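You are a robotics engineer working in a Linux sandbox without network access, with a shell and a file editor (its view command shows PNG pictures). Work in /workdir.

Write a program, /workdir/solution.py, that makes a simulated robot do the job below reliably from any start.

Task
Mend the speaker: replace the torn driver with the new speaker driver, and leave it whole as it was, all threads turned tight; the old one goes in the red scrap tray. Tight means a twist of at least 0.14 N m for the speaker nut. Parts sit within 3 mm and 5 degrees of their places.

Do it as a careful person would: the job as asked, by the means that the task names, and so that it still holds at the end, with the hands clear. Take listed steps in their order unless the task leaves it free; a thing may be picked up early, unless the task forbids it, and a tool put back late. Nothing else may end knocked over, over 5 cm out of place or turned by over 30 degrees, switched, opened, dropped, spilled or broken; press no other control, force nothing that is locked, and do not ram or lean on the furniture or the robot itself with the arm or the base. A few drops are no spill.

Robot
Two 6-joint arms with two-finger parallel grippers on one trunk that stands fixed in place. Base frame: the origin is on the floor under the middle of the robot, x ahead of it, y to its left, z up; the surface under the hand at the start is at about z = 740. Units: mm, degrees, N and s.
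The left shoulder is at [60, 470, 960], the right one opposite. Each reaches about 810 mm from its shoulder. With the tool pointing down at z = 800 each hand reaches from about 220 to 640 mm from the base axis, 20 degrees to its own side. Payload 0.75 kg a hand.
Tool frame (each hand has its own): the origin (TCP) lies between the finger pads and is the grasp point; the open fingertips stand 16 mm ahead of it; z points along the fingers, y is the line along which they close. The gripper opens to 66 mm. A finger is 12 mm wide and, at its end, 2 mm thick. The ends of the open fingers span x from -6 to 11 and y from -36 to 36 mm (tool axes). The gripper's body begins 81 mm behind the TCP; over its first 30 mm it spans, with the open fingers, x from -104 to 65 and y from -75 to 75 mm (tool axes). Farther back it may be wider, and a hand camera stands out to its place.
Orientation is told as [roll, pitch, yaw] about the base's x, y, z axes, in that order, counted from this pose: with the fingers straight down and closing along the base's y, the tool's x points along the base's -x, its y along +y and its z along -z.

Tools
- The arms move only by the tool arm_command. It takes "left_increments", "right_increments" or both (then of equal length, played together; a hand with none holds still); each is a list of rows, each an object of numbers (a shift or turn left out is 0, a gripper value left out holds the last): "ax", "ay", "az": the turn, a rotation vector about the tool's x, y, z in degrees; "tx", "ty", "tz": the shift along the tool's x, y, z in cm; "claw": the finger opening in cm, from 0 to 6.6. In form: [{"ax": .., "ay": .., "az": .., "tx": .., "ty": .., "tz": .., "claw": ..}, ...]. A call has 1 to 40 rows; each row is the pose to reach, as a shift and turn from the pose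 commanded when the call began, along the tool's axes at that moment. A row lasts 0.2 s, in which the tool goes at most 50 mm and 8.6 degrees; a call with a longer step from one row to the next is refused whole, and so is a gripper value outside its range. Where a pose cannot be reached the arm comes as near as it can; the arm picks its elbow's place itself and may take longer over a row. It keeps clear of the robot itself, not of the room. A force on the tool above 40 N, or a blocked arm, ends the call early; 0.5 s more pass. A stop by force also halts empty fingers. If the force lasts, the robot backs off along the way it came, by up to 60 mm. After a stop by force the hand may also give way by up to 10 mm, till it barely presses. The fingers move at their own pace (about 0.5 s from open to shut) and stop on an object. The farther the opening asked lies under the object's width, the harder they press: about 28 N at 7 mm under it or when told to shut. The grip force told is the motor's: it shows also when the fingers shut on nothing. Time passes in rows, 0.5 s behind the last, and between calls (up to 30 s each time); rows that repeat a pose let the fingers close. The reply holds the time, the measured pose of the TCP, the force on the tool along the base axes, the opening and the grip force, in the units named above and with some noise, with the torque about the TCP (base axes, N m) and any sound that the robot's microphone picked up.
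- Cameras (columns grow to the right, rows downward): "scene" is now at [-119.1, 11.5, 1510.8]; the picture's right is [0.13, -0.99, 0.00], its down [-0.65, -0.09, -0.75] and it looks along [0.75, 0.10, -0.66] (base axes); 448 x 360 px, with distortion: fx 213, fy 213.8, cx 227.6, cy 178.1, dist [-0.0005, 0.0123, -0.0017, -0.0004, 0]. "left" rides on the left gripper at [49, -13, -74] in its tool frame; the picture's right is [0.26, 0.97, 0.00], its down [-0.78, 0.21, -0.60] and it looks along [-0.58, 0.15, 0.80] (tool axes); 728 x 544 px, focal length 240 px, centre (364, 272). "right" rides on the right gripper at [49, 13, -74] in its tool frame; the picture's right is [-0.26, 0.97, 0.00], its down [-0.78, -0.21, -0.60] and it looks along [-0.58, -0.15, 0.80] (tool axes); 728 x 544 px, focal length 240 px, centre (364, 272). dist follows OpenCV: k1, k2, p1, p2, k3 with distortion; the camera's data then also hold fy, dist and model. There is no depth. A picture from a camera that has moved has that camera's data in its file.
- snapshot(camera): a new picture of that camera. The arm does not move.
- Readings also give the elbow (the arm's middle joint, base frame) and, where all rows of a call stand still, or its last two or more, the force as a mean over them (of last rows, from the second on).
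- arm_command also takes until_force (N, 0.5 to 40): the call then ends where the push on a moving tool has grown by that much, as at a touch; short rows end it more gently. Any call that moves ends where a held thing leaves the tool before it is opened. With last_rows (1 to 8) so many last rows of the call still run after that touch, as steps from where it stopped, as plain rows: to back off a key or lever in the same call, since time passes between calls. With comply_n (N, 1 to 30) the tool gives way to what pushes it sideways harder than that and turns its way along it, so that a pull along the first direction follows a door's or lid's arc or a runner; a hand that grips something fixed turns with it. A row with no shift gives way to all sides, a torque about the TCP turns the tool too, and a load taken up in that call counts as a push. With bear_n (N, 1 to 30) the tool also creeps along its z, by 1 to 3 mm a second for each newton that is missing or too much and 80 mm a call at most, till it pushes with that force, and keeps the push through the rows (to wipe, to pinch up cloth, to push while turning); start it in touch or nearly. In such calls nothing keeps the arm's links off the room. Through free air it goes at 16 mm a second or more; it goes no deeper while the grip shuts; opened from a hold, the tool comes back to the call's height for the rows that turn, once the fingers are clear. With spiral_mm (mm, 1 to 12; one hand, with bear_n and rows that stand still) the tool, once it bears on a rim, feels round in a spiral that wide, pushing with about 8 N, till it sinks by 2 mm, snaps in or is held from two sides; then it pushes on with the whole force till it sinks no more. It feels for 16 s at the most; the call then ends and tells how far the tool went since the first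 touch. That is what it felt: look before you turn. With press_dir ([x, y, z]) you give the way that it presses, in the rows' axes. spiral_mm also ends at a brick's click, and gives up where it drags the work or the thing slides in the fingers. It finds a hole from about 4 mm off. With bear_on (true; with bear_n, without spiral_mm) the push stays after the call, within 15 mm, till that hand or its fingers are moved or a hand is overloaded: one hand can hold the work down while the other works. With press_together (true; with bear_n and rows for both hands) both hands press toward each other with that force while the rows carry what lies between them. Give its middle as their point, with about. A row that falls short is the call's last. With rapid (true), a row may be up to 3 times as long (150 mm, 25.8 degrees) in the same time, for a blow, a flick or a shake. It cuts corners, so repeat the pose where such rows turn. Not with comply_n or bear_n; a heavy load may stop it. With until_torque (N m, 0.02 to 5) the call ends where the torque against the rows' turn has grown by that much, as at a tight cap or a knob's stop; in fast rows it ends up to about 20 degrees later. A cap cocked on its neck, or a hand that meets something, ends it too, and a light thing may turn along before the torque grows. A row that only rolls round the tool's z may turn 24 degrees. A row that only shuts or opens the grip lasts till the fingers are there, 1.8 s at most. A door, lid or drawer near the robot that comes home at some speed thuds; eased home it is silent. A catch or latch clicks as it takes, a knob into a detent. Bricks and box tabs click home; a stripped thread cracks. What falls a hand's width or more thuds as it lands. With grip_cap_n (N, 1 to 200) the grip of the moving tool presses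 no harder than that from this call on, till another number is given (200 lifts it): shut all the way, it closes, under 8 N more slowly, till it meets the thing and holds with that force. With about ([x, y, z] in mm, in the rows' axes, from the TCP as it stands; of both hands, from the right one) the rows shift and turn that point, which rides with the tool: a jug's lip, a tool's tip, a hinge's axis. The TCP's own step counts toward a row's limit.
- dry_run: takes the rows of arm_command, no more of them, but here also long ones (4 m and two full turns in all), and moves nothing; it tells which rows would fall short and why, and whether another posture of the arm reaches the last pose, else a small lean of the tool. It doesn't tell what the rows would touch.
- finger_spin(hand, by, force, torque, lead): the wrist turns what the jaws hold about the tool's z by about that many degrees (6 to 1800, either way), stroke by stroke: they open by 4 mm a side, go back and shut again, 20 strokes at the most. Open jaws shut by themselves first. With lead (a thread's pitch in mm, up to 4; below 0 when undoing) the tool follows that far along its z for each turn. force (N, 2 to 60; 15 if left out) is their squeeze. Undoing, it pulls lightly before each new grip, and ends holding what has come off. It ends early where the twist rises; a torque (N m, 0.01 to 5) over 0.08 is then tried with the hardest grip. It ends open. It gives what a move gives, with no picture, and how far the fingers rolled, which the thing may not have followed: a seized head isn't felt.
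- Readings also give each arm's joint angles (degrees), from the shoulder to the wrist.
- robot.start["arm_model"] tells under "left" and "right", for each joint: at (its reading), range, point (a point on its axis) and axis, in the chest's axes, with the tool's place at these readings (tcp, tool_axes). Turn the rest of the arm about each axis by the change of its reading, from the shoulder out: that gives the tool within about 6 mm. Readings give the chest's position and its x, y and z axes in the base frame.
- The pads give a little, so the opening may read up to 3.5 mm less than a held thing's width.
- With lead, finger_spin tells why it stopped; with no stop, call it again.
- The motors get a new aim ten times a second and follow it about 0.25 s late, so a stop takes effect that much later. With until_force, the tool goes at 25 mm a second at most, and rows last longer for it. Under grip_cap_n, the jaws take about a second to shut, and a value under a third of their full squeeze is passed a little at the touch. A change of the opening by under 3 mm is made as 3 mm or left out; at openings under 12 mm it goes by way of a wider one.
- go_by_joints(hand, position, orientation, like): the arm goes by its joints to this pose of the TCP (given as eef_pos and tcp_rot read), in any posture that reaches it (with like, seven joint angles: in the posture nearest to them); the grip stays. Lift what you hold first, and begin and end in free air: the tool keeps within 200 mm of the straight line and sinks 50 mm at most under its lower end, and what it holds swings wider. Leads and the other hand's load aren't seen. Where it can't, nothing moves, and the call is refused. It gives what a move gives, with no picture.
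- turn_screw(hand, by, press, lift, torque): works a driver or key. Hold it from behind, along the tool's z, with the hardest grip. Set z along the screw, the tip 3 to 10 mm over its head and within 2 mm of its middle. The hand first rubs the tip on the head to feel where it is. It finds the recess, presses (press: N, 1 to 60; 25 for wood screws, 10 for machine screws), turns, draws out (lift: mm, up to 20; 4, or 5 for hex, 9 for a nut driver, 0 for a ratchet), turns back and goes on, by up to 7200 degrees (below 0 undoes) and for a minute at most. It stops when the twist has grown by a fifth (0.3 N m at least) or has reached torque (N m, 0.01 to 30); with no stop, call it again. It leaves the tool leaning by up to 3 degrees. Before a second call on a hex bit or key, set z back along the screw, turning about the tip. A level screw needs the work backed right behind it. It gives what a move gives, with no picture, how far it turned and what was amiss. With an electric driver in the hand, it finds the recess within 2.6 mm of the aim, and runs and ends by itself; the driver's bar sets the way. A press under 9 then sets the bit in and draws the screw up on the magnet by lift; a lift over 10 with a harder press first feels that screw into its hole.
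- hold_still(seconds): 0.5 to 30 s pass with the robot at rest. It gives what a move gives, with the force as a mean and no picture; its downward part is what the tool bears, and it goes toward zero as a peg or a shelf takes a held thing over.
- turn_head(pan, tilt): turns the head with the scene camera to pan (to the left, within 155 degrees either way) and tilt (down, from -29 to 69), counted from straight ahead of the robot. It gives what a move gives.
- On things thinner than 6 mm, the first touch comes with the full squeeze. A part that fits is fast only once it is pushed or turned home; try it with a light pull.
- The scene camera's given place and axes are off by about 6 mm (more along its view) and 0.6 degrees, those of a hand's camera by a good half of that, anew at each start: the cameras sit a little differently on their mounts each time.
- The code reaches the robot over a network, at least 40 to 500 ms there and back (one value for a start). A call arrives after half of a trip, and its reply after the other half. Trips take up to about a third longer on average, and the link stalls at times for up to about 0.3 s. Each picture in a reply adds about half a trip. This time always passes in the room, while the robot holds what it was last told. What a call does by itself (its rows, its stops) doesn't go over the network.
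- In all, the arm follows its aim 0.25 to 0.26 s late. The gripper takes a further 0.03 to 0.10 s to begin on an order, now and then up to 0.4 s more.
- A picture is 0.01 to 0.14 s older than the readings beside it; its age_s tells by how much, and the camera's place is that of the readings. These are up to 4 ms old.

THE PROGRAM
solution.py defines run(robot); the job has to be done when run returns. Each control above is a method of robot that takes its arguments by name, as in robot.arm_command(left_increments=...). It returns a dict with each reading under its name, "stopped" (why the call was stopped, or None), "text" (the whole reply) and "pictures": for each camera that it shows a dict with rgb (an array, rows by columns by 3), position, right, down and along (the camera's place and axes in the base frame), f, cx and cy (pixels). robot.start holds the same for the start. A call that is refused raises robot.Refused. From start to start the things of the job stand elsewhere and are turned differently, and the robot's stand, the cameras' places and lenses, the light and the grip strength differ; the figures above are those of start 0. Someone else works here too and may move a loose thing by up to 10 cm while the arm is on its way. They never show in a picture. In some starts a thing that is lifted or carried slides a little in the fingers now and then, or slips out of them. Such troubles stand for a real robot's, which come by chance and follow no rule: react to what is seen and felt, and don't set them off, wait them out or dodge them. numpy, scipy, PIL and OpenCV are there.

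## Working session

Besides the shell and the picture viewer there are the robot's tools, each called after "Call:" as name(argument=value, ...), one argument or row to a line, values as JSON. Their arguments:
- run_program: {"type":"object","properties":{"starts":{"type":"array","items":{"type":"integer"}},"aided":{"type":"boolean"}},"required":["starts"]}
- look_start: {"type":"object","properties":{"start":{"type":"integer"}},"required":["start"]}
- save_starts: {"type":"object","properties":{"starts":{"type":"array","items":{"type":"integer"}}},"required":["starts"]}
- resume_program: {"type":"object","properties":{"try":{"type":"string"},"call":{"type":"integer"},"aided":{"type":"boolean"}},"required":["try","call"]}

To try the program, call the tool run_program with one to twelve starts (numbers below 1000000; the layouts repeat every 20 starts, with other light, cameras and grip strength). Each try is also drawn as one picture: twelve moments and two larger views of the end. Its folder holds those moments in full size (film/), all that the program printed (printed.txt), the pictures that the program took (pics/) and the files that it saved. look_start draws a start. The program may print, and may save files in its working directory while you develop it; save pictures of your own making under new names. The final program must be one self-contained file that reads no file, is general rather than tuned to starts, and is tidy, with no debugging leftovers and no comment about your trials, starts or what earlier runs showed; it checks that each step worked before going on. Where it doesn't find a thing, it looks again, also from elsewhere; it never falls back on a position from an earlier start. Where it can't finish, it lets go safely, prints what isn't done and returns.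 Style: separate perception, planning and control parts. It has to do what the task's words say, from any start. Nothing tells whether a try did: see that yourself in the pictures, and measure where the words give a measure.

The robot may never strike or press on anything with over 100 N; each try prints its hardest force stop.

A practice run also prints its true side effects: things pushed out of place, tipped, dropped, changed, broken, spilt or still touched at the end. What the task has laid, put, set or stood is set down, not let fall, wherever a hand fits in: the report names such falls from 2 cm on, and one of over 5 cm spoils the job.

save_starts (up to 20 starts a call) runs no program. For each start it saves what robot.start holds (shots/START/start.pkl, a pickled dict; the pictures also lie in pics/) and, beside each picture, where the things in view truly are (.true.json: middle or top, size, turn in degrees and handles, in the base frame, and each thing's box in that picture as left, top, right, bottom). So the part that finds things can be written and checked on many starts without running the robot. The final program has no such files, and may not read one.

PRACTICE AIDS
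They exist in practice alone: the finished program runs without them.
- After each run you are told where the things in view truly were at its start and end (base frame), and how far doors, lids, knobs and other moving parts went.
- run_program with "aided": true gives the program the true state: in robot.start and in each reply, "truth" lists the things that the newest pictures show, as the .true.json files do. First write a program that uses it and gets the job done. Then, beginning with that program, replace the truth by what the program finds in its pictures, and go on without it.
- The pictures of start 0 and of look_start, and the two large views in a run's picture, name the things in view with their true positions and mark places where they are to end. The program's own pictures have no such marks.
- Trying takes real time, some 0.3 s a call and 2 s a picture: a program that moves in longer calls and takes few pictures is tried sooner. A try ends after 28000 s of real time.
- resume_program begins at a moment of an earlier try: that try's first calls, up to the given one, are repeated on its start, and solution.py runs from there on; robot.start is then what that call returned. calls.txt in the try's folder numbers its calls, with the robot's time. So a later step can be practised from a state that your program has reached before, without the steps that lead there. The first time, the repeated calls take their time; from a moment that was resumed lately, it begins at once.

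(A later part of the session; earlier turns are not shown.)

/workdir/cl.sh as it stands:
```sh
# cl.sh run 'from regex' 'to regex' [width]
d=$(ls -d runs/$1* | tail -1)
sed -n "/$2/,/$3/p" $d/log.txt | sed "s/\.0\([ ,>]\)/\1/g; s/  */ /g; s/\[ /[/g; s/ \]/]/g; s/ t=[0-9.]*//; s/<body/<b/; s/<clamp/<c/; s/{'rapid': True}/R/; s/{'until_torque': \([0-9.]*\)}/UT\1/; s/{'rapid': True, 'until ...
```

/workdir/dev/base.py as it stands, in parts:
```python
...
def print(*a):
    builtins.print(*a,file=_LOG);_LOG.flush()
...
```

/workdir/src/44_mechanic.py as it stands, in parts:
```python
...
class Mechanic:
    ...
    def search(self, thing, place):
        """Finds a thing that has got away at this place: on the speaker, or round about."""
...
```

```bash
cd /workdir; sh cl.sh 036_start108 'STEP 12' 'STEP 13' 260 | tail -110
```

```text
 l #435 n=10 p=[331.9 164. 838.6] q6=-9 lag=[0.5 0.5 -0.3 0.1 -0.4 -0.4] F=[0.1 2.7 2.1] T=[0.03 0.25 0.09] w=20.4 g=33.1 RUT0.12 <b 326 96 789 y-92 t0> <c 327 96 815 y-92 t0> <nut 329 166 826 y140 t0>
 proud 0.5 twist 0.1
 l #436 n=4 p=[330.4 164.8 845.8] q6=-9 lag=[-0.3 -0.9 -0.1 0.1 -0.4 -0.3] F=[0.2 -0.9 -3.3] T=[0. -0.06 0.01] w=44.5 g=0 <b 326 96 789 y-92 t0> <c 327 96 815 y-92 t0> <nut 329 166 826 y140 t0>
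 l #437 n=22 p=[329.7 168.4 838.2] q6=135 lag=[-0.1 -0.1 0.2 -0.3 -0.2 -0.1] F=[1. -0.9 -2.2] T=[-0.02 -0.02 0.06] w=44.5 g=0 R <b 326 96 789 y-92 t0> <c 327 96 815 y-92 t0> <nut 329 166 826 y140 t0>
 XERR [-1.1 -0.7 -0.3]
 l #438 n=2 p=[330.2 168.9 838.4] q6=135 lag=[0. -0. 0.1 -0.2 -0.1 -0.1] F=[1.7 -0.8 -0.1] T=[0.11 0.23 0.01] w=20.7 g=33.4 <b 326 96 789 y-92 t0> <c 326 96 815 y-92 t0> <nut 328 166 826 y139 t0>
 l #439 n=32 p=[329.2 164.4 837.9] q6=-39 lag=[0. 0. 0. 0. 0. 0.] F=[-1.7 1.6 0.1] T=[-0.07 -0.05 -0.11] w=20.4 g=32.9 UT0.09 stopped in row 31 (left hand): the torque grew by the amount asked <b 326 97 789 y-91 t0> <c 326 97 816 y-91 t0> <nut 327 167 826 y-37
 proud 0.12 twist -0.11
 l #440 n=6 p=[329.1 164.4 837.9] q6=-43 lag=[0.1 0.1 0.6 -0.2 -0.5 -0.6] F=[2.1 -1.1 7.7] T=[0.22 0.06 0.08] w=20.4 g=33 <b 326 97 789 y-91 t0> <c 326 97 816 y-91 t0> <nut 327 167 826 y-41 t0>
 proud 0.11 twist 0.09
 l #441 n=6 p=[328.9 164.4 837.9] q6=-47 lag=[0.1 0.2 0.4 -0.1 -0.3 -1.1] F=[1.1 -1.7 6.4] T=[0.15 0.19 0.18] w=20.4 g=33.3 <b 326 97 789 y-91 t0> <c 326 97 816 y-91 t0> <nut 327 167 826 y-45 t0>
 proud 0.1 twist 0.19
 l #442 n=6 p=[328.8 164.4 837.9] q6=-51 lag=[0.1 0.2 0.4 -0.2 -0.3 -1.] F=[1.3 -1.2 6.7] T=[0.11 0.19 0.17] w=20.4 g=33.8 <b 326 97 789 y-91 t0> <c 326 97 816 y-91 t0> <nut 327 167 826 y-49 t0>
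 proud 0.09 twist 0.18
 l #443 n=6 p=[328.6 164.4 837.9] q6=-54 lag=[0. 0.2 0.3 -0.1 -0.1 -1.3] F=[-0.5 0. 5.5] T=[0.01 -0.1 0.32] w=20.4 g=33 <b 326 97 789 y-91 t0> <c 326 97 816 y-91 t0> <nut 327 167 826 y-52 t0>
 proud 0.08 twist 0.32
 l #444 n=6 p=[328.6 164.6 837.9] q6=-58 lag=[0.1 0.2 0.4 -0.1 -0.2 -1.3] F=[1. -1.4 5.4] T=[0.01 0.12 0.23] w=20.4 g=32.9 <b 326 97 789 y-92 t0> <c 326 97 816 y-91 t0> <nut 327 167 826 y-56 t0>
 proud 0.08 twist 0.23
 l #445 n=6 p=[328.5 164.6 837.9] q6=-61 lag=[0. 0.2 0.4 -0.1 -0.2 -1.6] F=[0.8 -1.9 4.1] T=[0.03 0.1 0.26] w=20.4 g=33 <b 326 97 789 y-92 t0> <c 326 97 816 y-91 t0> <nut 327 167 826 y-59 t0>
 proud 0.07 twist 0.26
 l #446 n=6 p=[328.5 164.7 837.9] q6=-65 lag=[0.1 0.2 0.4 -0.1 -0.2 -1.3] F=[0.5 -1.5 5.4] T=[0.04 0.12 0.26] w=20.7 g=32.6 <b 326 97 789 y-92 t0> <c 326 97 816 y-91 t0> <nut 328 167 826 y-61 t0>
 proud 0.06 twist 0.26
 l #447 n=6 p=[328.3 164.7 837.7] q6=-69 lag=[0. 0.2 0.3 -0.1 -0.1 -1.2] F=[-1.2 0.5 5.4] T=[0.02 -0.09 0.25] w=20.7 g=32.8 <b 326 97 789 y-92 t0> <c 326 97 816 y-91 t0> <nut 328 167 826 y-61 t0>
 proud 0.05 twist 0.25
 l #448 n=6 p=[328.3 164.9 837.6] q6=-72 lag=[0.1 0.2 0.3 -0.2 -0.1 -1.2] F=[0.3 -3.2 3.4] T=[0.06 0.18 0.2] w=20.7 g=33 <b 326 97 789 y-92 t0> <c 326 97 816 y-92 t0> <nut 328 167 826 y-61 t0>
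 proud 0.04 twist 0.21
 l #449 n=6 p=[328.3 165.1 837.4] q6=-76 lag=[0.1 0.2 0.3 -0.2 -0.1 -0.7] F=[0.3 -1.4 1.8] T=[-0.07 -0.07 0.16] w=20.7 g=33.3 <b 326 97 789 y-92 t0> <c 326 97 816 y-92 t0> <nut 328 167 826 y-62 t0>
 proud 0.03 twist 0.15
 l #450 n=6 p=[328.3 165.4 837.3] q6=-80 lag=[0.1 0.1 0.4 -0.1 -0.2 -1.1] F=[0.2 -0.6 4.1] T=[0. -0.1 0.17] w=20.7 g=33.5 <b 326 97 789 y-92 t0> <c 326 98 816 y-92 t0> <nut 328 167 826 y-62 t0>
 proud 0.03 twist 0.17
 l #451 n=6 p=[328.4 165.8 837.4] q6=-84 lag=[0. 0.2 0.4 0.1 -0.2 -1.] F=[0.8 -1.9 4.] T=[0.01 0.03 0.12] w=20.4 g=33.1 <b 326 97 789 y-92 t0> <c 326 98 816 y-92 t0> <nut 328 167 826 y-62 t0>
 proud 0.02 twist 0.12
 l #452 n=6 p=[328.1 166.1 837.2] q6=-89 lag=[0. 0.2 0.2 -0.1 0. -0.5] F=[1.4 -0.5 0.3] T=[-0.12 -0.09 0.1] w=20.4 g=33.1 <b 326 98 789 y-92 t0> <c 326 98 816 y-92 t0> <nut 328 168 826 y-62 t0>
 proud 0.01 twist 0.09
 l #453 n=6 p=[328.2 166.7 837.1] q6=-93 lag=[0.1 0.2 0.3 -0.1 -0.1 -0.7] F=[0.3 0.5 4.8] T=[-0.17 -0.04 0.19] w=20.4 g=32.7 <b 326 98 789 y-92 t0> <c 326 98 816 y-92 t0> <nut 328 168 826 y-62 t0>
 proud -0 twist 0.18
WRING 0.095 [-0. 0.1 0.08 0.22 0.14 0.17 0.17 0.15 0.11 0.06 0.07 0.03 -0. 0.09] 0.177
 l #454 n=4 p=[327.2 167.9 844.7] q6=-92 lag=[0.3 -0.8 -0.3 -0.2 0.1 -0.2] F=[0.7 0.4 -2.3] T=[-0.06 -0.08 -0.02] w=44.5 g=0.1 <b 326 98 789 y-92 t0> <c 326 98 816 y-92 t0> <nut 328 168 826 y-62 t0>
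 l #455 n=26 p=[331.2 171.4 836.8] q6=134 lag=[0.1 -0.2 0.2 -0.3 -0.1 -0.1] F=[2.3 -2.6 -0.3] T=[0.03 0.02 0.01] w=44.5 g=0.1 R <b 326 98 789 y-92 t0> <c 326 98 816 y-92 t0> <nut 328 168 826 y-62 t0>
 XERR [-0.2 0.6 -1.1]
 l #456 n=2 p=[330.9 171.2 836.9] q6=134 lag=[0. -0.2 0.2 -0.3 -0.1 -0.2] F=[-0.7 -1.2 0.2] T=[-0.15 -0.09 0.03] w=20.7 g=32.9 <b 326 98 790 y-92 t1> <c 327 98 816 y-92 t1> <nut 329 168 826 y-62 t1>
 l #457 n=32 p=[331.5 171.9 836.9] q6=131 lag=[0. 0. 0. 0. 0. 0.] F=[-0.1 1.7 0.2] T=[-0.06 0.02 -0.26] w=20.7 g=33.5 UT0.09 stopped in row 3 (left hand): the torque grew by the amount asked <b 326 98 789 y-92 t0> <c 327 99 816 y-92 t0> <nut 329 168 826 y-62 t
 proud -0.01 twist -0.26
 l #458 n=6 p=[331.7 171.8 836.8] q6=128 lag=[0.1 0.2 0.2 -0.2 0.2 -1.5] F=[-0.4 0. 2.3] T=[-0.08 0.1 0.11] w=20.7 g=33 <b 326 98 789 y-92 t0> <c 327 99 816 y-92 t0> <nut 329 168 826 y-62 t0>
 proud -0.02 twist 0.11
 l #459 n=6 p=[331.6 172.4 836.7] q6=124 lag=[0.1 0.2 0.2 -0.3 -0. -1.2] F=[0.3 0.7 4.5] T=[-0.09 -0.15 0.07] w=20.4 g=33.1 <b 326 99 789 y-92 t0> <c 327 99 816 y-92 t0> <nut 329 169 826 y-62 t0>
 proud -0.03 twist 0.06
 l #460 n=6 p=[331.9 172.7 836.5] q6=121 lag=[0.1 0.2 0.2 -0.1 0.2 -1.6] F=[0.7 -0.3 5.7] T=[-0.11 0.08 0.17] w=20.4 g=33.2 <b 326 99 789 y-92 t0> <c 327 99 816 y-92 t0> <nut 329 169 826 y-62 t0>
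 proud -0.03 twist 0.17
 l #461 n=6 p=[332.5 173.3 836.6] q6=117 lag=[0.1 0.1 0.3 -0.1 -0.1 -1.5] F=[-1. 0.4 0.8] T=[-0.11 -0.17 0.15] w=20.4 g=33.7 <b 326 100 789 y-92 t0> <c 327 100 816 y-92 t0> <nut 329 170 826 y-62 t0>
 proud -0.04 twist 0.14
 l #462 n=6 p=[332.7 173.3 836.5] q6=114 lag=[0.1 0.2 0.2 -0.3 0.2 -1.4] F=[-0.4 0.1 3.7] T=[-0.15 -0.1 0.24] w=20.4 g=33.6 <b 326 100 789 y-93 t0> <c 327 100 816 y-92 t0> <nut 329 170 826 y-63 t0>
 proud -0.05 twist 0.23
 l #463 n=6 p=[332.9 173.4 836.4] q6=111 lag=[0.1 0.2 0.1 -0.3 0.3 -1.7] F=[-0.2 -1.3 4.8] T=[0.02 0.13 0.23] w=20.7 g=33.2 <b 326 100 789 y-93 t0> <c 327 100 816 y-92 t0> <nut 330 170 826 y-63 t0>
 proud -0.05 twist 0.23
 l #464 n=6 p=[333.3 173.8 836.5] q6=107 lag=[0.2 0.2 0.1 -0.4 0.3 -1.4] F=[-0.9 0.1 0.8] T=[-0.08 -0.07 0.21] w=20.7 g=33.6 <b 326 100 789 y-93 t0> <c 327 100 816 y-92 t0> <nut 330 170 826 y-64 t0>
 proud -0.06 twist 0.2
 l #465 n=6 p=[333.9 174. 836.5] q6=104 lag=[0.2 0.2 0.2 -0.4 0.2 -1.2] F=[-0.2 0.2 1.1] T=[-0.02 -0.06 0.2] w=20.7 g=33 <b 326 100 789 y-93 t0> <c 327 100 816 y-92 t0> <nut 330 170 826 y-64 t0>
 proud -0.07 twist 0.2
 l #466 n=6 p=[334.4 174.1 836.4] q6=101 lag=[0.2 0.2 0. -0.4 0.4 -1.5] F=[1.2 -0.9 3.1] T=[0.05 0.19 0.19] w=20.7 g=32.4 <b 326 100 789 y-93 t0> <c 327 100 816 y-93 t0> <nut 330 170 826 y-64 t0>
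 proud -0.08 twist 0.2
 l #467 n=6 p=[334.4 174.3 836.7] q6=97 lag=[0.2 0.3 0. -0.5 0.3 -1.] F=[0.4 -0.3 0.6] T=[0.04 -0.09 0.16] w=20.7 g=32.7 <b 326 100 789 y-93 t0> <c 327 100 816 y-93 t0> <nut 330 170 826 y-64 t0>
 proud -0.08 twist 0.16
 l #468 n=6 p=[334.5 174.2 836.7] q6=94 lag=[0.2 0.3 0.1 -0.5 0.3 -0.9] F=[0.3 -0.5 1.6] T=[0. 0.02 0.11] w=20.7 g=31.9 <b 326 100 789 y-93 t0> <c 327 100 816 y-93 t0> <nut 329 170 826 y-64 t0>
 proud -0.09 twist 0.11
 l #469 n=6 p=[334.8 174.4 836.7] q6=91 lag=[0.2 0.3 0. -0.3 0.3 -1.5] F=[0.3 -1.2 0.4] T=[-0.04 -0.09 0.11] w=20.4 g=33.3 <b 326 100 790 y-93 t0> <c 327 100 816 y-93 t0> <nut 329 170 826 y-64 t0>
 proud -0.1 twist 0.11
 l #470 n=6 p=[335.5 174.6 836.4] q6=87 lag=[0.2 0.2 0.1 -0.4 0.4 -1.2] F=[0.2 -1. 0.1] T=[0.02 -0.04 0.15] w=20.4 g=32.7 <b 326 100 790 y-93 t0> <c 326 100 816 y-92 t0> <nut 329 170 826 y-65 t0>
 proud -0.11 twist 0.15
 l #471 n=6 p=[335.8 174.6 836.5] q6=84 lag=[0.2 0.3 0. -0.4 0.4 -1.2] F=[0.6 0.3 -0.1] T=[0.06 -0.11 0.12] w=20.4 g=32.9 <b 326 100 790 y-93 t1> <c 326 101 816 y-92 t1> <nut 329 170 826 y-66 t1>
 proud -0.11 twist 0.12
 l #472 n=6 p=[336. 174.4 836.5] q6=80 lag=[0.2 0.3 0. -0.5 0.4 -1.1] F=[-1. 0.4 -0.6] T=[-0.08 -0.09 0.12] w=20.4 g=32.9 <b 325 100 790 y-93 t1> <c 325 101 816 y-93 t1> <nut 329 170 826 y-69 t1>
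 proud -0.12 twist 0.11
 l #473 n=6 p=[335.9 174.1 836.5] q6=77 lag=[0.1 0.3 0.1 -0.4 0.3 -1.6] F=[-1.4 0. 0.2] T=[-0.28 -0.07 0.16] w=20.4 g=33.3 <b 324 100 790 y-94 t1> <c 324 101 816 y-94 t1> <nut 328 170 826 y-72 t1>
 proud -0.13 twist 0.14
WRING 0.095 [0.01 -0.03 0.07 0.05 0.14 0.14 0.11 0.1 0.1 0.06 0.02 0.01 0.05 0.02 0.02 0.05] 0.128
 l #474 n=4 p=[334.6 175.2 844.1] q6=79 lag=[0.3 -0.8 -0.5 -0.2 0.2 -0.7] F=[0.8 -0.8 -2.1] T=[0.01 0.04 -0.04] w=44.2 g=0.1 <b 324 100 789 y-94 t0> <c 325 101 816 y-94 t0> <nut 329 170 826 y-72 t0>
 l #475 n=18 p=[333.1 175.4 836.7] q6=136 lag=[0. -0.2 -0.1 -0.2 0.1 -1.] F=[0.6 -1.6 -0.9] T=[0.05 0.02 0.] w=44.2 g=0.1 R <b 324 100 789 y-94 t0> <c 325 101 816 y-94 t0> <nut 329 170 826 y-72 t0>
 XERR [-0.1 -0.3 -1.2]
 l #476 n=2 p=[332.2 175.6 836.6] q6=136 lag=[-0. -0.1 -0.1 -0.2 0. -1.1] F=[-0.1 0.5 0.5] T=[-0.01 -0.05 -0.03] w=20.4 g=33 <b 325 100 790 y-94 t1> <c 326 101 816 y-94 t1> <nut 331 170 826 y-72 t1>
 l #477 n=32 p=[333.9 176.5 836.7] q6=134 lag=[0. 0. 0. 0. 0. 0.] F=[-0.8 1.6 1.4] T=[-0.08 0.07 -0.14] w=20.4 g=32.9 UT0.09 stopped in row 3 (left hand): the torque grew by the amount asked <b 325 100 789 y-95 t0> <c 326 101 816 y-95 t0> <nut 332 170 826 y-73
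 proud -0.13 twist -0.14
 l #478 n=6 p=[334.3 176.9 836.6] q6=130 lag=[0.2 0.2 0.1 -0.4 0.2 -0.8] F=[-1.2 1.3 -0.1] T=[-0.06 -0.02 0.27] w=20.7 g=32.5 <b 325 101 789 y-95 t0> <c 326 101 816 y-95 t0> <nut 332 170 826 y-74 t0>
 proud -0.14 twist 0.27
 l #479 n=6 p=[335.1 177.1 836.7] q6=126 lag=[0.3 0.1 0.3 -0.5 -0. -0.6] F=[-0.4 0.3 2.1] T=[-0.05 -0.09 0.21] w=20.7 g=32.9 <b 325 101 789 y-95 t0> <c 326 101 816 y-95 t0> <nut 332 171 826 y-74 t0>
 proud -0.15 twist 0.2
 l #480 n=6 p=[335.5 176.9 836.6] q6=123 lag=[0.2 0.2 0.2 -0.5 0.3 -1.3] F=[0.4 0.7 5.4] T=[-0.03 0.11 0.25] w=20.7 g=33.2 <b 325 101 789 y-96 t0> <c 326 101 816 y-95 t0> <nut 332 171 826 y-74 t0>
 proud -0.16 twist 0.25
 l #481 n=6 p=[335.7 177.8 836.7] q6=119 lag=[0.3 0.3 -0. -0.5 0.3 -0.5] F=[-0.1 0.9 0.8] T=[0. -0.06 0.16] w=20.7 g=33.5 <b 325 101 789 y-96 t0> <c 326 102 816 y-95 t0> <nut 332 171 826 y-74 t0>
 proud -0.17 twist 0.16
 l #482 n=6 p=[336.1 178. 836.6] q6=115 lag=[0.2 0.3 0.1 -0.5 0.3 -0.9] F=[0.9 -0.5 3.5] T=[-0.1 0.04 0.1] w=20.7 g=33.1 <b 325 102 789 y-96 t0> <c 326 102 816 y-95 t0> <nut 332 171 826 y-74 t0>
 proud -0.18 twist 0.1
 l #483 n=6 p=[336.5 178.5 836.5] q6=111 lag=[0.3 0.2 0.1 -0.5 0.2 -0.6] F=[-0.8 0.9 0.9] T=[-0.02 -0.02 0.03] w=20.4 g=33 <b 325 102 789 y-95 t0> <c 326 102 816 y-95 t0> <nut 332 172 826 y-74 t0>
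 proud -0.18 twist 0.03
 l #484 n=6 p=[336.9 178.9 836.6] q6=107 lag=[0.2 0.2 0.1 -0.4 0.2 -0.7] F=[-0.9 -0.3 -0.3] T=[-0.01 -0.07 0.16] w=20.4 g=32.8 <b 325 102 789 y-95 t0> <c 326 102 816 y-95 t0> <nut 331 172 826 y-74 t0>
 proud -0.19 twist 0.16
 l #485 n=6 p=[337.5 179.3 836.6] q6=103 lag=[0.3 0.2 0.2 -0.4 0.1 -1.] F=[-0.4 1. 0.2] T=[-0.07 -0.11 0.27] w=20.4 g=33.3 <b 325 102 789 y-95 t0> <c 325 102 816 y-95 t0> <nut 331 172 826 y-74 t0>
 proud -0.2 twist 0.26
 l #486 n=6 p=[338.1 179.3 836.6] q6=100 lag=[0.2 0.2 0.1 -0.4 0.3 -1.1] F=[0.7 -0.2 3.1] T=[-0.01 0.17 0.23] w=20.4 g=32.8 <b 325 102 789 y-95 t0> <c 326 103 816 y-95 t0> <nut 332 172 826 y-74 t0>
 proud -0.21 twist 0.23
 l #487 n=6 p=[338.5 179.5 836.7] q6=97 lag=[0.3 0.3 0. -0.6 0.3 -1.1] F=[-0.8 0.9 0.1] T=[-0.08 -0.13 0.25] w=20.4 g=32.8 <b 325 102 789 y-95 t0> <c 325 103 816 y-95 t0> <nut 331 172 826 y-74 t0>
 proud -0.22 twist 0.24
 l #488 n=6 p=[339.1 179.9 836.8] q6=92 lag=[0.3 0.3 0.1 -0.5 0.3 -0.2] F=[0.6 0.6 -0.1] T=[-0.08 -0.08 0.04] w=20.4 g=33.1 <b 324 102 790 y-95 t1> <c 325 103 816 y-95 t1> <nut 331 172 826 y-74 t1>
 proud -0.23 twist 0.03
 l #489 n=6 p=[339.8 180. 836.9] q6=88 lag=[0.2 0.3 0.2 -0.4 0.2 -0.4] F=[-0.5 -0.1 0.3] T=[-0.03 -0.07 0.1] w=20.1 g=33.4 <b 324 102 790 y-95 t1> <c 325 103 816 y-95 t1> <nut 330 172 826 y-74 t1>
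 proud -0.24 twist 0.1
WRING 0.095 [0.17 0.11 0.16 0.06 0. -0.07 0.06 0.17 0.14 0.15 -0.06 0.] 0.152
 l #490 n=2 p=[339.3 179.4 837.] q6=88 lag=[-0. 0. 0. -0.3 -0. 0.] F=[-0.6 0.1 1.2] T=[0.08 0.02 -0.13] w=37.7 g=0 <b 325 102 789 y-95 t0> <c 325 103 816 y-95 t0> <nut 331 172 826 y-74 t0>
 l #491 n=4 p=[337.7 181.2 859.3] q6=89 lag=[-0. -0.8 -0.4 -0.2 -0.1 -0.2] F=[-0.3 0.6 -3.7] T=[-0.1 -0.04 -0.04] w=37.7 g=0.1 <b 325 102 789 y-95 t0> <c 325 103 816 y-95 t0> <nut 331 172 826 y-74 t0>
==== STEP 13 screwing the first nut tight call 491 real 2453 cpu 60
```

```bash
cd /workdir; grep -il 'crack' runs/*/log.txt | head; cat > dev/phase.py <<'E'
import re,glob,sys,numpy as np
for d in sorted(sum((glob.glob(f'/workdir/runs/{p}*') for p in sys.argv[1:]),[])):
    step=None;first={};last={};prev={};tot={}
    for l in open(d+'/log.txt'):
        m=re.match(r'==== STEP (\d+)',l)
        if m: step=int(m.group(1))
        if step not in(4,5,11,12,13) or not l.startswith('  l #'): continue
        p=np.array(re.search(r'p=\[([^\]]*)\]',l).group(1).split(),float)
        N=[tuple(map(float,x)) for x in re.findall(r'<nut ([-\d.]+) ([-\d.]+) ([-\d.]+) y([-\d.]+)',l)];b=re.search(r'<body (\S+) (\S+) \S+ y([-\d.]+)',l)
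        if not b: continue
        for n in N:
            r=np.hypot(n[0]-float(b.group(1)),n[1]-float(b.group(2)))
            if abs(r-70)<3 and n[2]>824 and n[2]<833:
                k=n[1]>float(b.group(2));a=(n[3]-float(b.group(3))+180)%360-180
                if step<6: first.setdefault(k,(round(a),n[2]))
                else: last[k]=(round(a),n[2])
    print(d[-8:],[(first.get(k),last.get(k)) for k in (False,True)])
E
python3 dev/phase.py 036 034
```

```text
_start60 [((0, 826.0), (135, 826.0)), ((0, 826.0), (26, 826.0))]
_start63 [((0, 826.0), (-122, 826.0)), ((0, 826.0), (4, 826.0))]
_start66 [((0, 826.0), (142, 826.0)), ((0, 826.0), (-8, 826.0))]
_start69 [((0, 826.0), (174, 826.0)), ((0, 826.0), (20, 826.0))]
_start70 [((0, 826.0), (84, 826.0)), ((0, 826.0), (-2, 826.0))]
_start81 [((0, 826.0), (22, 826.0)), ((0, 826.0), (25, 826.0))]
_start82 [((0, 826.0), (165, 826.0)), ((0, 826.0), (6, 826.0))]
_start84 [((0, 826.0), (113, 826.0)), ((0, 826.0), (23, 826.0))]
_start85 [((0, 826.0), None), ((0, 826.0), None)]
_start87 [((0, 826.0), (37, 826.0)), ((0, 826.0), (39, 826.0))]
_start92 [((0, 826.0), (173, 826.0)), ((0, 826.0), (29, 826.0))]
_start93 [((0, 826.0), None), ((0, 826.0), None)]
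start105 [((0, 826.0), (-174, 826.0)), ((0, 826.0), (-120, 826.0))]
start107 [((0, 826.0), (-180, 826.0)), ((0, 826.0), (57, 826.0))]
start108 [((0, 826.0), (150, 826.0)), ((0, 826.0), (21, 826.0))]
start110 [((0, 826.0), (148, 826.0)), ((0, 826.0), (33, 826.0))]
start111 [((0, 826.0), (177, 827.0)), ((0, 826.0), (-13, 826.0))]
start113 [((0, 826.0), (-41, 826.0)), ((0, 826.0), (-94, 826.0))]
start114 [((0, 826.0), (112, 826.0)), ((0, 826.0), (29, 826.0))]
start115 [(None, None), (None, None)]
start116 [((0, 826.0), (64, 826.0)), ((0, 826.0), (-171, 826.0))]
start117 [((0, 826.0), (56, 826.0)), ((0, 826.0), (26, 826.0))]
start118 [((0, 826.0), (-93, 826.0)), ((0, 826.0), (44, 826.0))]
start119 [((0, 826.0), (-2, 826.0)), ((0, 826.0), (-20, 826.0))]
```

```bash
cd /workdir; sh cl.sh 036_start108 'STEP 4' 'STEP 5' 230 | head -60; grep -l finger_spin runs/*/solution.py
```

```text
==== STEP 4 taking the first nut off call 85 real 403 cpu 20
 l #86 n=14 p=[351. -7.4 903.3] q6=148 lag=[0.1 0.6 -0.6 0.1 0.1 -0.] F=[-5.5 9.1 -0.3] T=[-0.11 0.03 -0.09] w=66 g=0 <b 352 87 789 y-90 t0>
SEE 19 l speaker n=174 share=0.97 shape 0 step [0.8 0.5 -2.5 0.4 0.1 -0.4] surprise 2
 l #88 n=4 p=[354. 19.2 854.4] q6=146 lag=[-0.3 -1.3 0.8 0.3 -0.4 -0.5] F=[4.9 -8.2 -1.4] T=[0.05 -0.02 0.03] w=38.1 g=0 <b 352 87 789 y-90 t0> <nut 352 157 826 y-90 t0> <nut 351 17 826 y-90 t0>
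SEE 20 l speaker n=166 share=0.96 shape 0 step [-0.4 1.1 -0.8 0.2 0. -0.] surprise 1
 l #90 n=19 p=[353.1 21.1 853.2] q6=146 lag=[-0. -0.5 0.2 0.1 -0.2 -0.1] F=[2.7 -2.8 -0.8] T=[0.03 0.06 -0.01] w=38.1 g=0 <b 352 87 789 y-90 t0> <nut 352 157 826 y-90 t0> <nut 351 17 826 y-90 t0>
 l #91 n=19 p=[352.8 20.9 853.4] q6=146 lag=[0. -0.3 -0.2 -0. 0.2 -0.] F=[2.5 -2.5 -0.9] T=[-0.05 -0.02 0.02] w=38.1 g=0 <b 352 87 789 y-90 t0> <nut 352 157 826 y-90 t0> <nut 351 17 826 y-90 t0>
 l #92 n=19 p=[353.7 20.1 856.8] q6=146 lag=[-0. 0.1 -0.2 0.1 0.3 -0.1] F=[2.9 -3.9 -0.2] T=[0.01 0.07 -0.01] w=38.1 g=0 <b 352 87 789 y-90 t0> <nut 352 157 826 y-90 t0> <nut 351 17 826 y-90 t0>
 l #93 n=17 p=[352.7 20.6 840.7] q6=146 lag=[-0.1 0.2 0.2 0.1 -0.5 -0.1] F=[-1.6 2.6 -0.3] T=[0.05 0. 0.02] w=38.1 g=0.1 <b 352 87 789 y-90 t0> <nut 352 157 826 y-90 t0> <nut 351 17 826 y-90 t0>
 l #94 n=2 p=[353.8 19.9 840.7] q6=146 lag=[0. 0.1 0.3 0.1 -0.4 -0.1] F=[2.1 -2.1 2.4] T=[0.05 0.15 0.] w=20.7 g=33.2 <b 352 87 789 y-90 t0> <nut 352 157 826 y-90 t0> <nut 351 17 826 y-90 t0>
 l #95 n=4 p=[351.9 20.5 845.3] q6=146 lag=[-0.1 -0.7 -0.4 0. -0.1 -0.2] F=[0.5 -1. -2.4] T=[-0.07 -0.02 0.06] w=43.9 g=0 <b 352 87 789 y-90 t0> <nut 352 157 826 y-90 t0> <nut 351 17 826 y-90 t0>
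 l #96 n=20 p=[357. 16.7 839.3] q6=56 lag=[0. 0.1 0. 0. -0. -0.2] F=[2. -2.7 -0.6] T=[0.02 0.1 0.01] w=43.9 g=0.1 R <b 352 87 789 y-90 t0> <nut 352 157 826 y-90 t0> <nut 351 17 826 y-90 t0>
 XERR [0.3 0.2 1.3]
 l #97 n=2 p=[356.6 17.2 839.4] q6=56 lag=[-0. 0.1 0.1 0.1 -0.3 -0.2] F=[1.3 -1.7 -0.1] T=[0.21 0.14 0.02] w=20.7 g=33.4 <b 352 87 789 y-90 t0> <nut 352 157 826 y-90 t0> <nut 351 17 826 y-90 t0>
 l #98 n=14 p=[354.6 20.3 839.4] q6=135 lag=[0.1 0.3 0.8 -0.1 -0.7 0.5] F=[2.7 -3.9 6.7] T=[0.03 0. -0.07] w=20.7 g=32.8 <b 352 87 789 y-90 t0> <nut 352 156 826 y-90 t0> <nut 351 16 826 y-13 t0>
 proud 0.17 twist -0.07
 l #99 n=4 p=[353.4 21.8 844.7] q6=135 lag=[0.1 -0.7 -0.5 -0.2 0.1 0.2] F=[0.8 -0.9 -3.4] T=[-0.04 -0.03 0.01] w=43.9 g=0 <b 352 86 789 y-90 t0> <nut 352 156 826 y-90 t0> <nut 351 16 826 y-13 t0>
 l #100 n=28 p=[351. 19.2 838.] q6=-134 lag=[0.1 0. -0.1 -0. -0.2 -0.2] F=[1.8 -2.5 -1.] T=[0.05 0.08 -0.03] w=43.9 g=0.1 R <b 352 86 789 y-90 t0> <nut 352 156 826 y-90 t0> <nut 351 16 826 y-13 t0>
 XERR [0.3 1.3 -0.2]
 l #101 n=2 p=[351.2 18.3 838.] q6=-134 lag=[0.1 -0. 0. -0.1 -0.1 -0.1] F=[1.8 -2.4 0.] T=[0. 0.11 0.01] w=20.7 g=33.3 <b 352 87 789 y-90 t0> <nut 352 157 826 y-90 t0> <nut 351 17 826 y-13 t0>
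 l #102 n=16 p=[352.5 18.6 838.7] q6=135 lag=[-0.2 -0.4 0.9 -0.2 -0.9 0.5] F=[2.9 -3.9 3.] T=[0.13 -0.04 -0.12] w=20.7 g=33.1 R <b 350 85 789 y-91 t0> <nut 351 155 826 y-91 t0> <nut 350 15 827 y-106 t0>
 proud 0.77 twist -0.11
 l #103 n=4 p=[352.3 20.7 845.5] q6=135 lag=[0.4 -0.9 -0.2 -0. -0.3 0.2] F=[1.1 -0.5 -3.5] T=[-0.06 -0.01 -0.07] w=43.9 g=0 <b 350 85 789 y-91 t0> <nut 351 155 826 y-91 t0> <nut 349 15 827 y-106 t0>
 l #104 n=28 p=[348.7 15.6 840.1] q6=-134 lag=[-0. 0. 0.2 -0. -0.4 -0.] F=[-2.1 0.9 -0.2] T=[0.02 0.07 0.03] w=43.9 g=0 R <b 350 85 789 y-91 t0> <nut 351 155 826 y-91 t0> <nut 349 15 827 y-106 t0>
 XERR [0.1 -0.6 1.4]
 l #105 n=2 p=[349.9 16.3 840.3] q6=-134 lag=[0.1 0.1 0.1 0.1 -0.3 -0.] F=[-1.1 1. 0.4] T=[0.11 -0.19 0.02] w=20.7 g=33 <b 350 85 789 y-91 t0> <nut 351 155 826 y-91 t0> <nut 349 15 827 y-109 t0>
 l #106 n=16 p=[352.6 18. 840.6] q6=134 lag=[-0.2 -0. 0.4 -0.3 -0.5 0.7] F=[3.3 -5.8 1.9] T=[0.09 -0.09 -0.09] w=20.4 g=32.6 R <b 350 85 789 y-91 t0> <nut 351 155 826 y-90 t0> <nut 350 15 827 y157 t0>
 proud 1.37 twist -0.09
 l #107 n=4 p=[353. 18.8 848.8] q6=135 lag=[0.3 -0.4 -0.5 -0.1 0.3 0.] F=[2.6 -3.6 -1.5] T=[-0.05 -0.04 -0.06] w=44.5 g=0.1 <b 350 85 789 y-91 t0> <nut 351 155 826 y-90 t0> <nut 350 15 827 y157 t0>
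 l #108 n=28 p=[349. 13.6 841.5] q6=-134 lag=[-0.1 0.1 0.3 -0. -0.2 -0.3] F=[2.4 -4.2 0.] T=[0.04 0.07 0.] w=44.5 g=0.1 R <b 350 85 789 y-91 t0> <nut 351 155 826 y-90 t0> <nut 350 15 827 y157 t0>
 XERR [-0.4 -2. 2.1]
 l #109 n=2 p=[350.5 15.8 841.5] q6=-134 lag=[0.1 0.2 0.2 0.2 -0.3 -0.2] F=[1.6 -1.3 -0.7] T=[0.11 0.01 0.] w=20.4 g=33.4 <b 351 85 789 y-91 t0> <nut 352 155 826 y-90 t0> <nut 350 15 827 y156 t0>
 l #110 n=16 p=[353.8 17.3 841.8] q6=134 lag=[-0.3 0. 0.5 -0.1 -0.4 0.4] F=[0.3 -2.5 0.7] T=[-0.1 -0.05 -0.07] w=20.4 g=33 R <b 351 85 789 y-90 t0> <nut 352 155 826 y-90 t0> <nut 351 15 828 y64 t0>
 proud 1.97 twist -0.08
 l #111 n=4 p=[353.1 19.3 846.7] q6=135 lag=[0.3 -0.7 -0.6 -0.1 0.1 0.1] F=[0.9 0. -2.8] T=[-0.07 0. -0.05] w=44.5 g=0 <b 351 85 789 y-90 t0> <nut 351 155 826 y-90 t0> <nut 351 15 828 y64 t0>
 l #112 n=28 p=[350.8 16.3 839.] q6=-134 lag=[0. 0.1 -0. 0.1 -0.1 -0.1] F=[-0.1 0.7 -1.4] T=[-0.04 -0.02 -0.03] w=44.5 g=0 R <b 351 85 789 y-90 t0> <nut 351 155 826 y-90 t0> <nut 351 15 828 y64 t0>
 XERR [-0.3 1.5 -1.]
 l #113 n=2 p=[350.6 16.1 839.1] q6=-135 lag=[0. 0.1 0. -0. -0.1 -0.] F=[2.3 -3. 0.2] T=[0.15 -0.05 -0.01] w=20.4 g=33.1 <b 351 85 789 y-90 t0> <nut 351 155 826 y-90 t0> <nut 351 15 828 y64 t0>
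 l #114 n=16 p=[352.2 18.6 839.6] q6=134 lag=[-0.3 -0.2 0.2 -0.4 -0.3 0.2] F=[-1.3 -1. -2.1] T=[-0.14 -0.06 -0.06] w=20.4 g=33 R <b 350 85 789 y-91 t0> <nut 351 155 826 y-91 t0> <nut 350 15 829 y-27 t0>
 proud 2.56 twist -0.07
 l #115 n=4 p=[352.4 20.9 847.9] q6=135 lag=[0.4 -0.8 -0.2 0.1 -0.3 0.2] F=[-0.1 -0.4 -3.] T=[-0.04 -0.02 -0.05] w=44.5 g=0.1 <b 350 85 789 y-91 t0> <nut 351 155 826 y-91 t0> <nut 349 15 828 y-27 t0>
 l #116 n=28 p=[347.6 16.9 840.6] q6=-134 lag=[-0.1 0.2 -0. 0. -0.4 -0.2] F=[-1.7 3. -0.3] T=[-0.08 -0.01 0.02] w=44.5 g=0.1 R <b 350 85 789 y-91 t0> <nut 351 155 826 y-91 t0> <nut 349 15 828 y-27 t0>
 XERR [1.2 0.4 -0.]
 l #117 n=2 p=[347.7 16.6 840.5] q6=-134 lag=[-0. 0.2 -0. -0. -0.3 -0.2] F=[-0.1 -0.1 0.3] T=[0.12 0.07 0.06] w=20.4 g=32.7 <b 350 85 789 y-91 t0> <nut 351 155 826 y-91 t0> <nut 349 15 828 y-27 t0>
 l #118 n=16 p=[350.7 18.9 841.2] q6=134 lag=[-0.3 -0.2 0.6 -0.5 -0.8 0.3] F=[-1. -1.1 -0.2] T=[-0.1 0.03 -0.08] w=20.4 g=32.9 R <b 346 85 790 y-89 t0> <nut 344 155 826 y-89 t0> <nut 348 15 829 y-117 t1>
 proud 3.16 twist -0.09
 l #119 n=4 p=[350.1 21.5 848.8] q6=135 lag=[0.4 -0.6 -0.5 -0.1 -0.2 0.2] F=[0.5 -0.6 -2.8] T=[-0.05 -0.01 -0.07] w=44.5 g=0.2 <b 345 85 789 y-89 t0> <nut 344 155 826 y-89 t0> <nut 347 15 829 y-117 t0>
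 l #120 n=28 p=[347.3 16.3 840.7] q6=-134 lag=[-0. 0.1 0.1 0.1 -0.2 -0.1] F=[-1.4 1.7 -0.1] T=[-0.08 0.01 0.01] w=44.5 g=0.2 R <b 345 85 789 y-89 t0> <nut 344 155 826 y-89 t0> <nut 347 15 829 y-117 t0>
 XERR [-0.3 -0.2 -0.5]
 l #121 n=2 p=[346.9 15.8 840.7] q6=-134 lag=[-0.1 0.1 0.1 -0. -0.1 0.] F=[-2.5 1.9 0.4] T=[-0.23 -0.13 -0.04] w=20.4 g=33.4 <b 345 85 789 y-89 t0> <nut 344 155 826 y-89 t0> <nut 346 15 829 y-117 t0>
 l #122 n=16 p=[352.2 17. 841.6] q6=134 lag=[-0.3 -0.2 0.4 -0.2 0. 0.3] F=[4.7 -8.4 -2.3] T=[0.04 -0.11 -0.08] w=20.4 g=32.7 R <b 347 85 789 y-88 t0> <nut 344 155 826 y-88 t0> <nut 350 15 830 y153 t0>
 proud 3.76 twist -0.08
 l #123 n=4 p=[351.5 19. 849.1] q6=135 lag=[0.3 -0.5 -0.9 -0. 0.3 0.] F=[0.7 0.1 -3.4] T=[-0.07 0.01 -0.05] w=44.5 g=0 <b 347 85 789 y-88 t0> <nut 344 155 826 y-88 t0> <nut 350 15 830 y152 t0>
 l #124 n=28 p=[349.7 14.4 841.6] q6=-134 lag=[0. 0. 0.1 0.1 -0.1 -0.1] F=[1.6 -2.1 -1.2] T=[0.03 0.07 0.02] w=44.5 g=0 R <b 347 85 789 y-88 t0> <nut 344 155 826 y-88 t0> <nut 350 15 830 y152 t0>
 XERR [-1.1 0. -0.2]
 l #125 n=2 p=[350.2 15.3 841.9] q6=-135 lag=[0.2 0.1 0.1 -0. -0.2 -0.1] F=[2.2 -2.2 0.3] T=[0.08 -0.04 0.03] w=20.4 g=32.9 <b 347 84 789 y-87 t0> <nut 344 154 826 y-87 t0> <nut 350 14 830 y153 t0>
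 l #126 n=16 p=[354.8 17.1 842.5] q6=134 lag=[-0.3 -0.2 0.6 -0.2 -0.1 0.4] F=[2.4 -3.7 -1.2] T=[0. -0.17 -0.12] w=20.4 g=32.9 R <b 348 84 789 y-87 t0> <nut 344 154 826 y-87 t0> <nut 352 14 830 y63 t0>
 proud 4.36 twist -0.12
 l #127 n=4 p=[354.3 19.3 848.8] q6=135 lag=[0.4 -0.8 -0.4 -0.1 -0.2 0.2] F=[0.6 0.2 -2.9] T=[0.01 -0.1 -0.04] w=44.5 g=0.1 <b 348 84 789 y-87 t0> <nut 344 154 826 y-87 t0> <nut 352 14 830 y63 t0>
 l #128 n=28 p=[350.3 15.5 841.9] q6=-134 lag=[-0. -0. 0.1 0.1 -0.5 -0.3] F=[0. 0.1 -0.6] T=[0.02 0.09 0.] w=44.5 g=0 R <b 348 84 789 y-87 t0> <nut 344 154 826 y-87 t0> <nut 352 14 830 y63 t0>
runs/012_start12/solution.py
```

```bash
cd /workdir; sh cl.sh 036_start108 'STEP 12' 'STEP 13' 230 | grep -v 'XERR\|proud' | sed -n '14,34p'; sh cl.sh 036_start117 'STEP 11' 'STEP 12' 230 | grep -v 'XERR\|proud' | sed -n '14,34p'
```

```text
 l #385 n=3 p=[297.7 200.5 789.8] q6=-12 lag=[-0.1 1. 0.6 -0.5 -0.4 0.9] F=[-0.9 0.7 1.7] T=[0.08 0. -0.05] w=38.1 g=0 <b 328 85 789 y-94 t0> <c 328 86 815 y-94 t0> <nut 291 205 756 y-126 t0> <nut 323 15 826 y-153 t0>
SEE 77 l nut n=29 share=0.90 shape 0 step [-0.2 0.5 0.5 -0.2 0.1 0.] surprise 1
 l #387 n=19 p=[296.5 200.2 790.2] q6=-12 lag=[-0.1 0.4 0.2 -0.1 -0.1 0.] F=[0.7 -1.4 -0.9] T=[0.04 0.05 0.01] w=38.1 g=0.1 <b 328 85 789 y-94 t0> <c 328 86 815 y-94 t0> <nut 291 205 756 y-126 t0>
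 l #388 n=19 p=[295.4 201.4 787.5] q6=-12 lag=[-0.1 0.1 0. -0. 0.1 0.2] F=[1. -0.9 0.1] T=[0.05 -0.01 -0.03] w=38.1 g=0 <b 328 85 789 y-94 t0> <c 328 86 815 y-94 t0> <nut 291 205 756 y-126 t0>
 l #389 n=24 p=[295.5 202. 768.6] q6=-12 lag=[0. 0. 0.1 -0.2 -0.1 0.2] F=[0.1 0.6 -0.2] T=[-0.04 -0.06 0.01] w=38.1 g=0.1 <b 328 85 789 y-94 t0> <c 328 86 815 y-94 t0> <nut 291 205 756 y-126 t0>
 l #390 n=2 p=[296. 202.3 768.7] q6=-12 lag=[-0. 0. 0. 0.3 -0. -0.] F=[-0.1 0.3 -0.2] T=[-0.09 -0.02 -0.01] w=20.7 g=32.9 <b 328 85 789 y-94 t0> <c 328 86 815 y-94 t0> <nut 291 205 756 y-127 t0>
SEE 78 l nut n=23 share=1.00 held [0.2 -0. -0.1 -0.1 0. 0.]
 l #392 n=23 p=[295.2 202.5 782.] q6=-12 lag=[-0.1 -0. -0.2 0.2 0.2 -0.3] F=[1.2 -1.7 -1.8] T=[0.05 0.02 0.03] w=20.7 g=33.2 <b 328 85 789 y-94 t0> <c 328 86 815 y-94 t0> <nut 290 205 769 y-127 t0>
 l #393 n=38 p=[317.4 159.9 854.9] q6=142 lag=[-0.5 0.7 0.1 0.4 -0.1 -0.6] F=[0.2 -1.2 1.2] T=[0.01 0. 0.05] w=20.7 g=32.9 <b 328 85 789 y-94 t0> <c 328 86 815 y-94 t0> <nut 315 156 842 y25 t0>
 l #394 n=19 p=[317.4 161.7 854.] q6=142 lag=[-0.1 -0.1 -0.3 0.3 0. -0.3] F=[-0.4 0.2 -0.9] T=[-0.05 -0.07 0.] w=20.7 g=32.7 <b 328 85 789 y-94 t0> <c 328 86 815 y-94 t0> <nut 315 158 841 y25 t1>
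SEE 79 l nut n=23 share=0.96 held [0.3 0.1 -0.4 -0.1 -0. 0.]
SEE 80 l speaker n=64 share=0.94 shape 0 step [8.7 -0.6 0.7 0.3 -0.6 -6.8] surprise 3
 l #396 n=2 p=[332.7 163.3 852.] q6=133 lag=[-0.3 0.6 -0.8 0.1 0.2 -0.3] F=[-3.5 2.8 -0.1] T=[0.01 -0.05 0.02] w=20.7 g=33 <b 328 85 789 y-94 t0> <c 328 86 815 y-94 t0> <nut 331 160 840 y18 t1>
 l #397 n=19 p=[334. 159.9 854.6] q6=133 lag=[-0.1 -0. -0.1 0.2 0.1 -0.2] F=[1.1 -1.4 -0.9] T=[-0.01 0.05 0.02] w=20.7 g=32.9 <b 328 85 789 y-94 t0> <c 328 86 815 y-94 t0> <nut 332 156 843 y18 t0>
SEE 81 l nut n=23 share=0.96 held [-0.2 -0.1 0.2 -0. -0.2 0.]
SEE 82 l speaker n=59 share=0.93 shape 0 step [0.4 -0.6 0.4 -0.1 -0.2 0.] surprise 1
 l #399 n=19 p=[334.6 158.4 853.2] q6=133 lag=[-0.2 -0. -0.1 0.2 0.4 -0.2] F=[1.8 -1.6 0.1] T=[0. 0.05 0.03] w=20.7 g=32.7 <b 328 85 789 y-94 t0> <c 328 86 815 y-94 t0> <nut 333 154 841 y18 t1>
 l #400 n=19 p=[334.6 160.5 852.8] q6=133 lag=[0.1 -0.1 0.1 0.2 -0.3 -0.] F=[0.4 -0.6 -0.1] T=[0.04 0.07 0.] w=20.7 g=32.9 <b 328 85 789 y-94 t0> <c 328 86 815 y-94 t0> <nut 333 157 841 y18 t0>
 l #401 n=20 p=[333.9 160. 845.7] q6=133 lag=[-0. 0.2 0.4 -0. -0. 0.] F=[0.7 -1.2 0.4] T=[-0.04 -0.07 -0.04] w=20.7 g=33 <b 328 85 789 y-94 t0> <c 328 86 815 y-94 t0> <nut 332 156 834 y18 t1>
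STAGE 4 [0. 0.] [-0.3 0.5 2.4 0.3 0.2 -0.] [0.7 -1.2 0.4] true [1.1 1. 8.] yaw 18 tilt 1 body [328, 85, 789.0] -94 0
 l #402 n=19 p=[334.1 162.5 846.6] q6=133 lag=[0. 0.3 0.3 0. -0.1 -0.] F=[1. 0.8 1.1] T=[-0.03 0.02 -0.02] w=20.7 g=33 <b 328 85 789 y-94 t0> <c 328 86 815 y-94 t0> <nut 332 159 835 y18 t1>
 l #314 n=20 p=[356. 21.8 855.3] q6=159 lag=[-0.2 1. -0.3 -0.3 0.5 -0.] F=[0.3 -0.5 1.3] T=[0.05 -0.03 0.02] w=20.3 g=33.1 <b 354 89 789 y-84 t0> <c 354 89 815 y-84 t0> <nut 310 247 756 y-105 t0> <nut 363 18 843 y-40 t0>
 l #315 n=19 p=[353.8 21.7 855.3] q6=160 lag=[-0. 0.3 -0.5 -0.1 0.3 -0.] F=[0.3 -1.2 -0.9] T=[-0.03 -0.06 0.02] w=20.3 g=32.7 <b 354 89 789 y-84 t0> <c 354 89 815 y-84 t0> <nut 310 247 756 y-105 t0> <nut 361 18 843 y-40 t0>
SEE 62 l nut n=22 share=1.00 held [-0.2 -0.1 0.3 0. -0.1 0.]
SEE 63 l speaker n=119 share=0.99 shape 0 step [0.7 0.3 -0.9 0.4 0. 0.1] surprise 1
 l #317 n=1 p=[354.2 21.1 854.3] q6=160 lag=[-0.3 0.9 -0.8 -0.4 0.2 -0.1] F=[-4.6 6.7 0.5] T=[-0.01 -0.04 0.08] w=20.3 g=32.8 <b 354 89 789 y-84 t0> <c 354 89 815 y-84 t0> <nut 361 18 842 y-40 t0>
 l #318 n=19 p=[355.7 19. 855.7] q6=160 lag=[-0. -0.1 0.1 -0.2 0.2 0.] F=[1.8 -2.8 -1.1] T=[0.09 0.05 0.04] w=20.3 g=33.1 <b 354 89 789 y-84 t0> <c 354 89 815 y-84 t0> <nut 362 16 843 y-40 t0>
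SEE 64 l nut n=22 share=1.00 held [-0.2 0. 0.2 0.1 -0.2 0.]
SEE 65 l speaker n=128 share=0.98 shape 0 step [-0.2 0.3 -0.3 0.2 -0. -0.] surprise 1
 l #320 n=19 p=[355.2 19. 854.5] q6=160 lag=[-0.1 0.1 -0. -0.2 0.2 -0.] F=[-0.4 -0.1 -0.2] T=[-0.07 -0.09 0.02] w=20.3 g=33.1 <b 354 89 789 y-84 t0> <c 354 89 815 y-84 t0> <nut 362 16 841 y-40 t0>
 l #321 n=19 p=[356.3 19.8 854.8] q6=159 lag=[0.1 -0.1 0.4 -0.1 -0.3 0.4] F=[1.5 -2.5 -1.4] T=[0.04 0.03 0.02] w=20.3 g=33.2 <b 354 89 789 y-84 t0> <c 354 89 815 y-84 t0> <nut 363 17 842 y-40 t0>
 l #322 n=21 p=[353.7 21.8 843.7] q6=160 lag=[-0.1 0.5 -0.1 -0.1 0.3 -0.1] F=[-3.1 3.9 -1.7] T=[-0.22 -0.21 -0.01] w=20.3 g=33.3 <b 353 89 789 y-84 t0> <c 354 89 815 y-84 t0> <nut 360 19 831 y-40 t0>
STAGE 4 [0. 0.] [-2. 1.5 0.2 0.4 0.4 0.1] [-3.1 3.9 -1.7] true [-0.3 0.4 5.] yaw -40 tilt 0 body [353, 89, 789.0] -84 0
 l #323 n=10 p=[353.9 21.6 843.6] q6=160 lag=[-0.1 0.8 0.3 -0. -0.4 -0.1] F=[-3.4 3.8 5.7] T=[-0.07 0.03 0.03] w=20.3 g=33.3 <b 353 88 789 y-84 t0> <c 354 88 815 y-84 t0> <nut 360 19 831 y-40 t0>
 l #324 n=18 p=[351.7 19.2 842.8] q6=-134 lag=[-0. 0. 0.5 0.1 -0.2 -0.3] F=[1.9 -4.1 4.1] T=[0.2 0.1 0.09] w=20.3 g=33.2 R <b 350 86 789 y-83 t0> <c 350 86 815 y-83 t0> <nut 358 17 830 y26 t0>
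 l #325 n=28 p=[352.7 18.7 842.8] q6=-134 lag=[0.1 -0.6 -0.4 0. 0.3 -0.1] F=[2.9 -5.8 -3.5] T=[0.08 0.05 -0.05] w=20.3 g=32.8 <b 350 86 789 y-83 t0> <c 351 86 815 y-82 t0> <nut 359 16 830 y26 t0>
PULL -0 [2.9 -5.8 -3.5]
 l #326 n=18 p=[350.3 18.8 843.3] q6=-134 lag=[-0.1 0.2 -0.3 -0.1 0.1 -0.2] F=[0.3 -1.8 -1.2] T=[0.15 0.09 0.04] w=20.3 g=33 <b 349 86 790 y-83 t0> <c 350 86 816 y-83 t0> <nut 357 16 830 y27 t0>
 l #327 n=4 p=[349.5 20. 847.6] q6=-134 lag=[-0.1 -1. -0.3 -0.1 0. -0.2] F=[0.6 -1.4 -2.7] T=[-0.06 -0.01 0.03] w=44.3 g=0.1 <b 349 86 789 y-84 t0> <c 350 86 815 y-83 t0> <nut 357 16 830 y27 t0>
 l #328 n=28 p=[353.5 20.5 843.9] q6=135 lag=[-0. 0.3 -0.2 -0.2 0.1 0.] F=[-2.6 4.2 -1.7] T=[-0.02 -0.06 0.] w=44.3 g=0 R <b 349 86 789 y-84 t0> <c 350 86 815 y-83 t0> <nut 357 16 830 y27 t0>
 l #329 n=2 p=[353.8 20.5 843.7] q6=134 lag=[-0. 0.2 -0.2 -0. 0.1 0.1] F=[-3.6 3.9 0.3] T=[0. -0.18 0.02] w=20.3 g=32.9 <b 350 86 790 y-83 t1> <c 351 86 816 y-83 t1> <nut 360 16 830 y27 t1>
 l #330 n=16 p=[348.6 17.6 842.6] q6=-135 lag=[-0.2 0.2 0.4 -0. -0.2 -0.4] F=[1. -3.6 3.2] T=[0.17 -0.02 0.08] w=20.3 g=32.7 RUT0.12 <b 349 84 789 y-83 t0> <c 350 85 815 y-83 t0> <nut 357 15 829 y117 t0>
```

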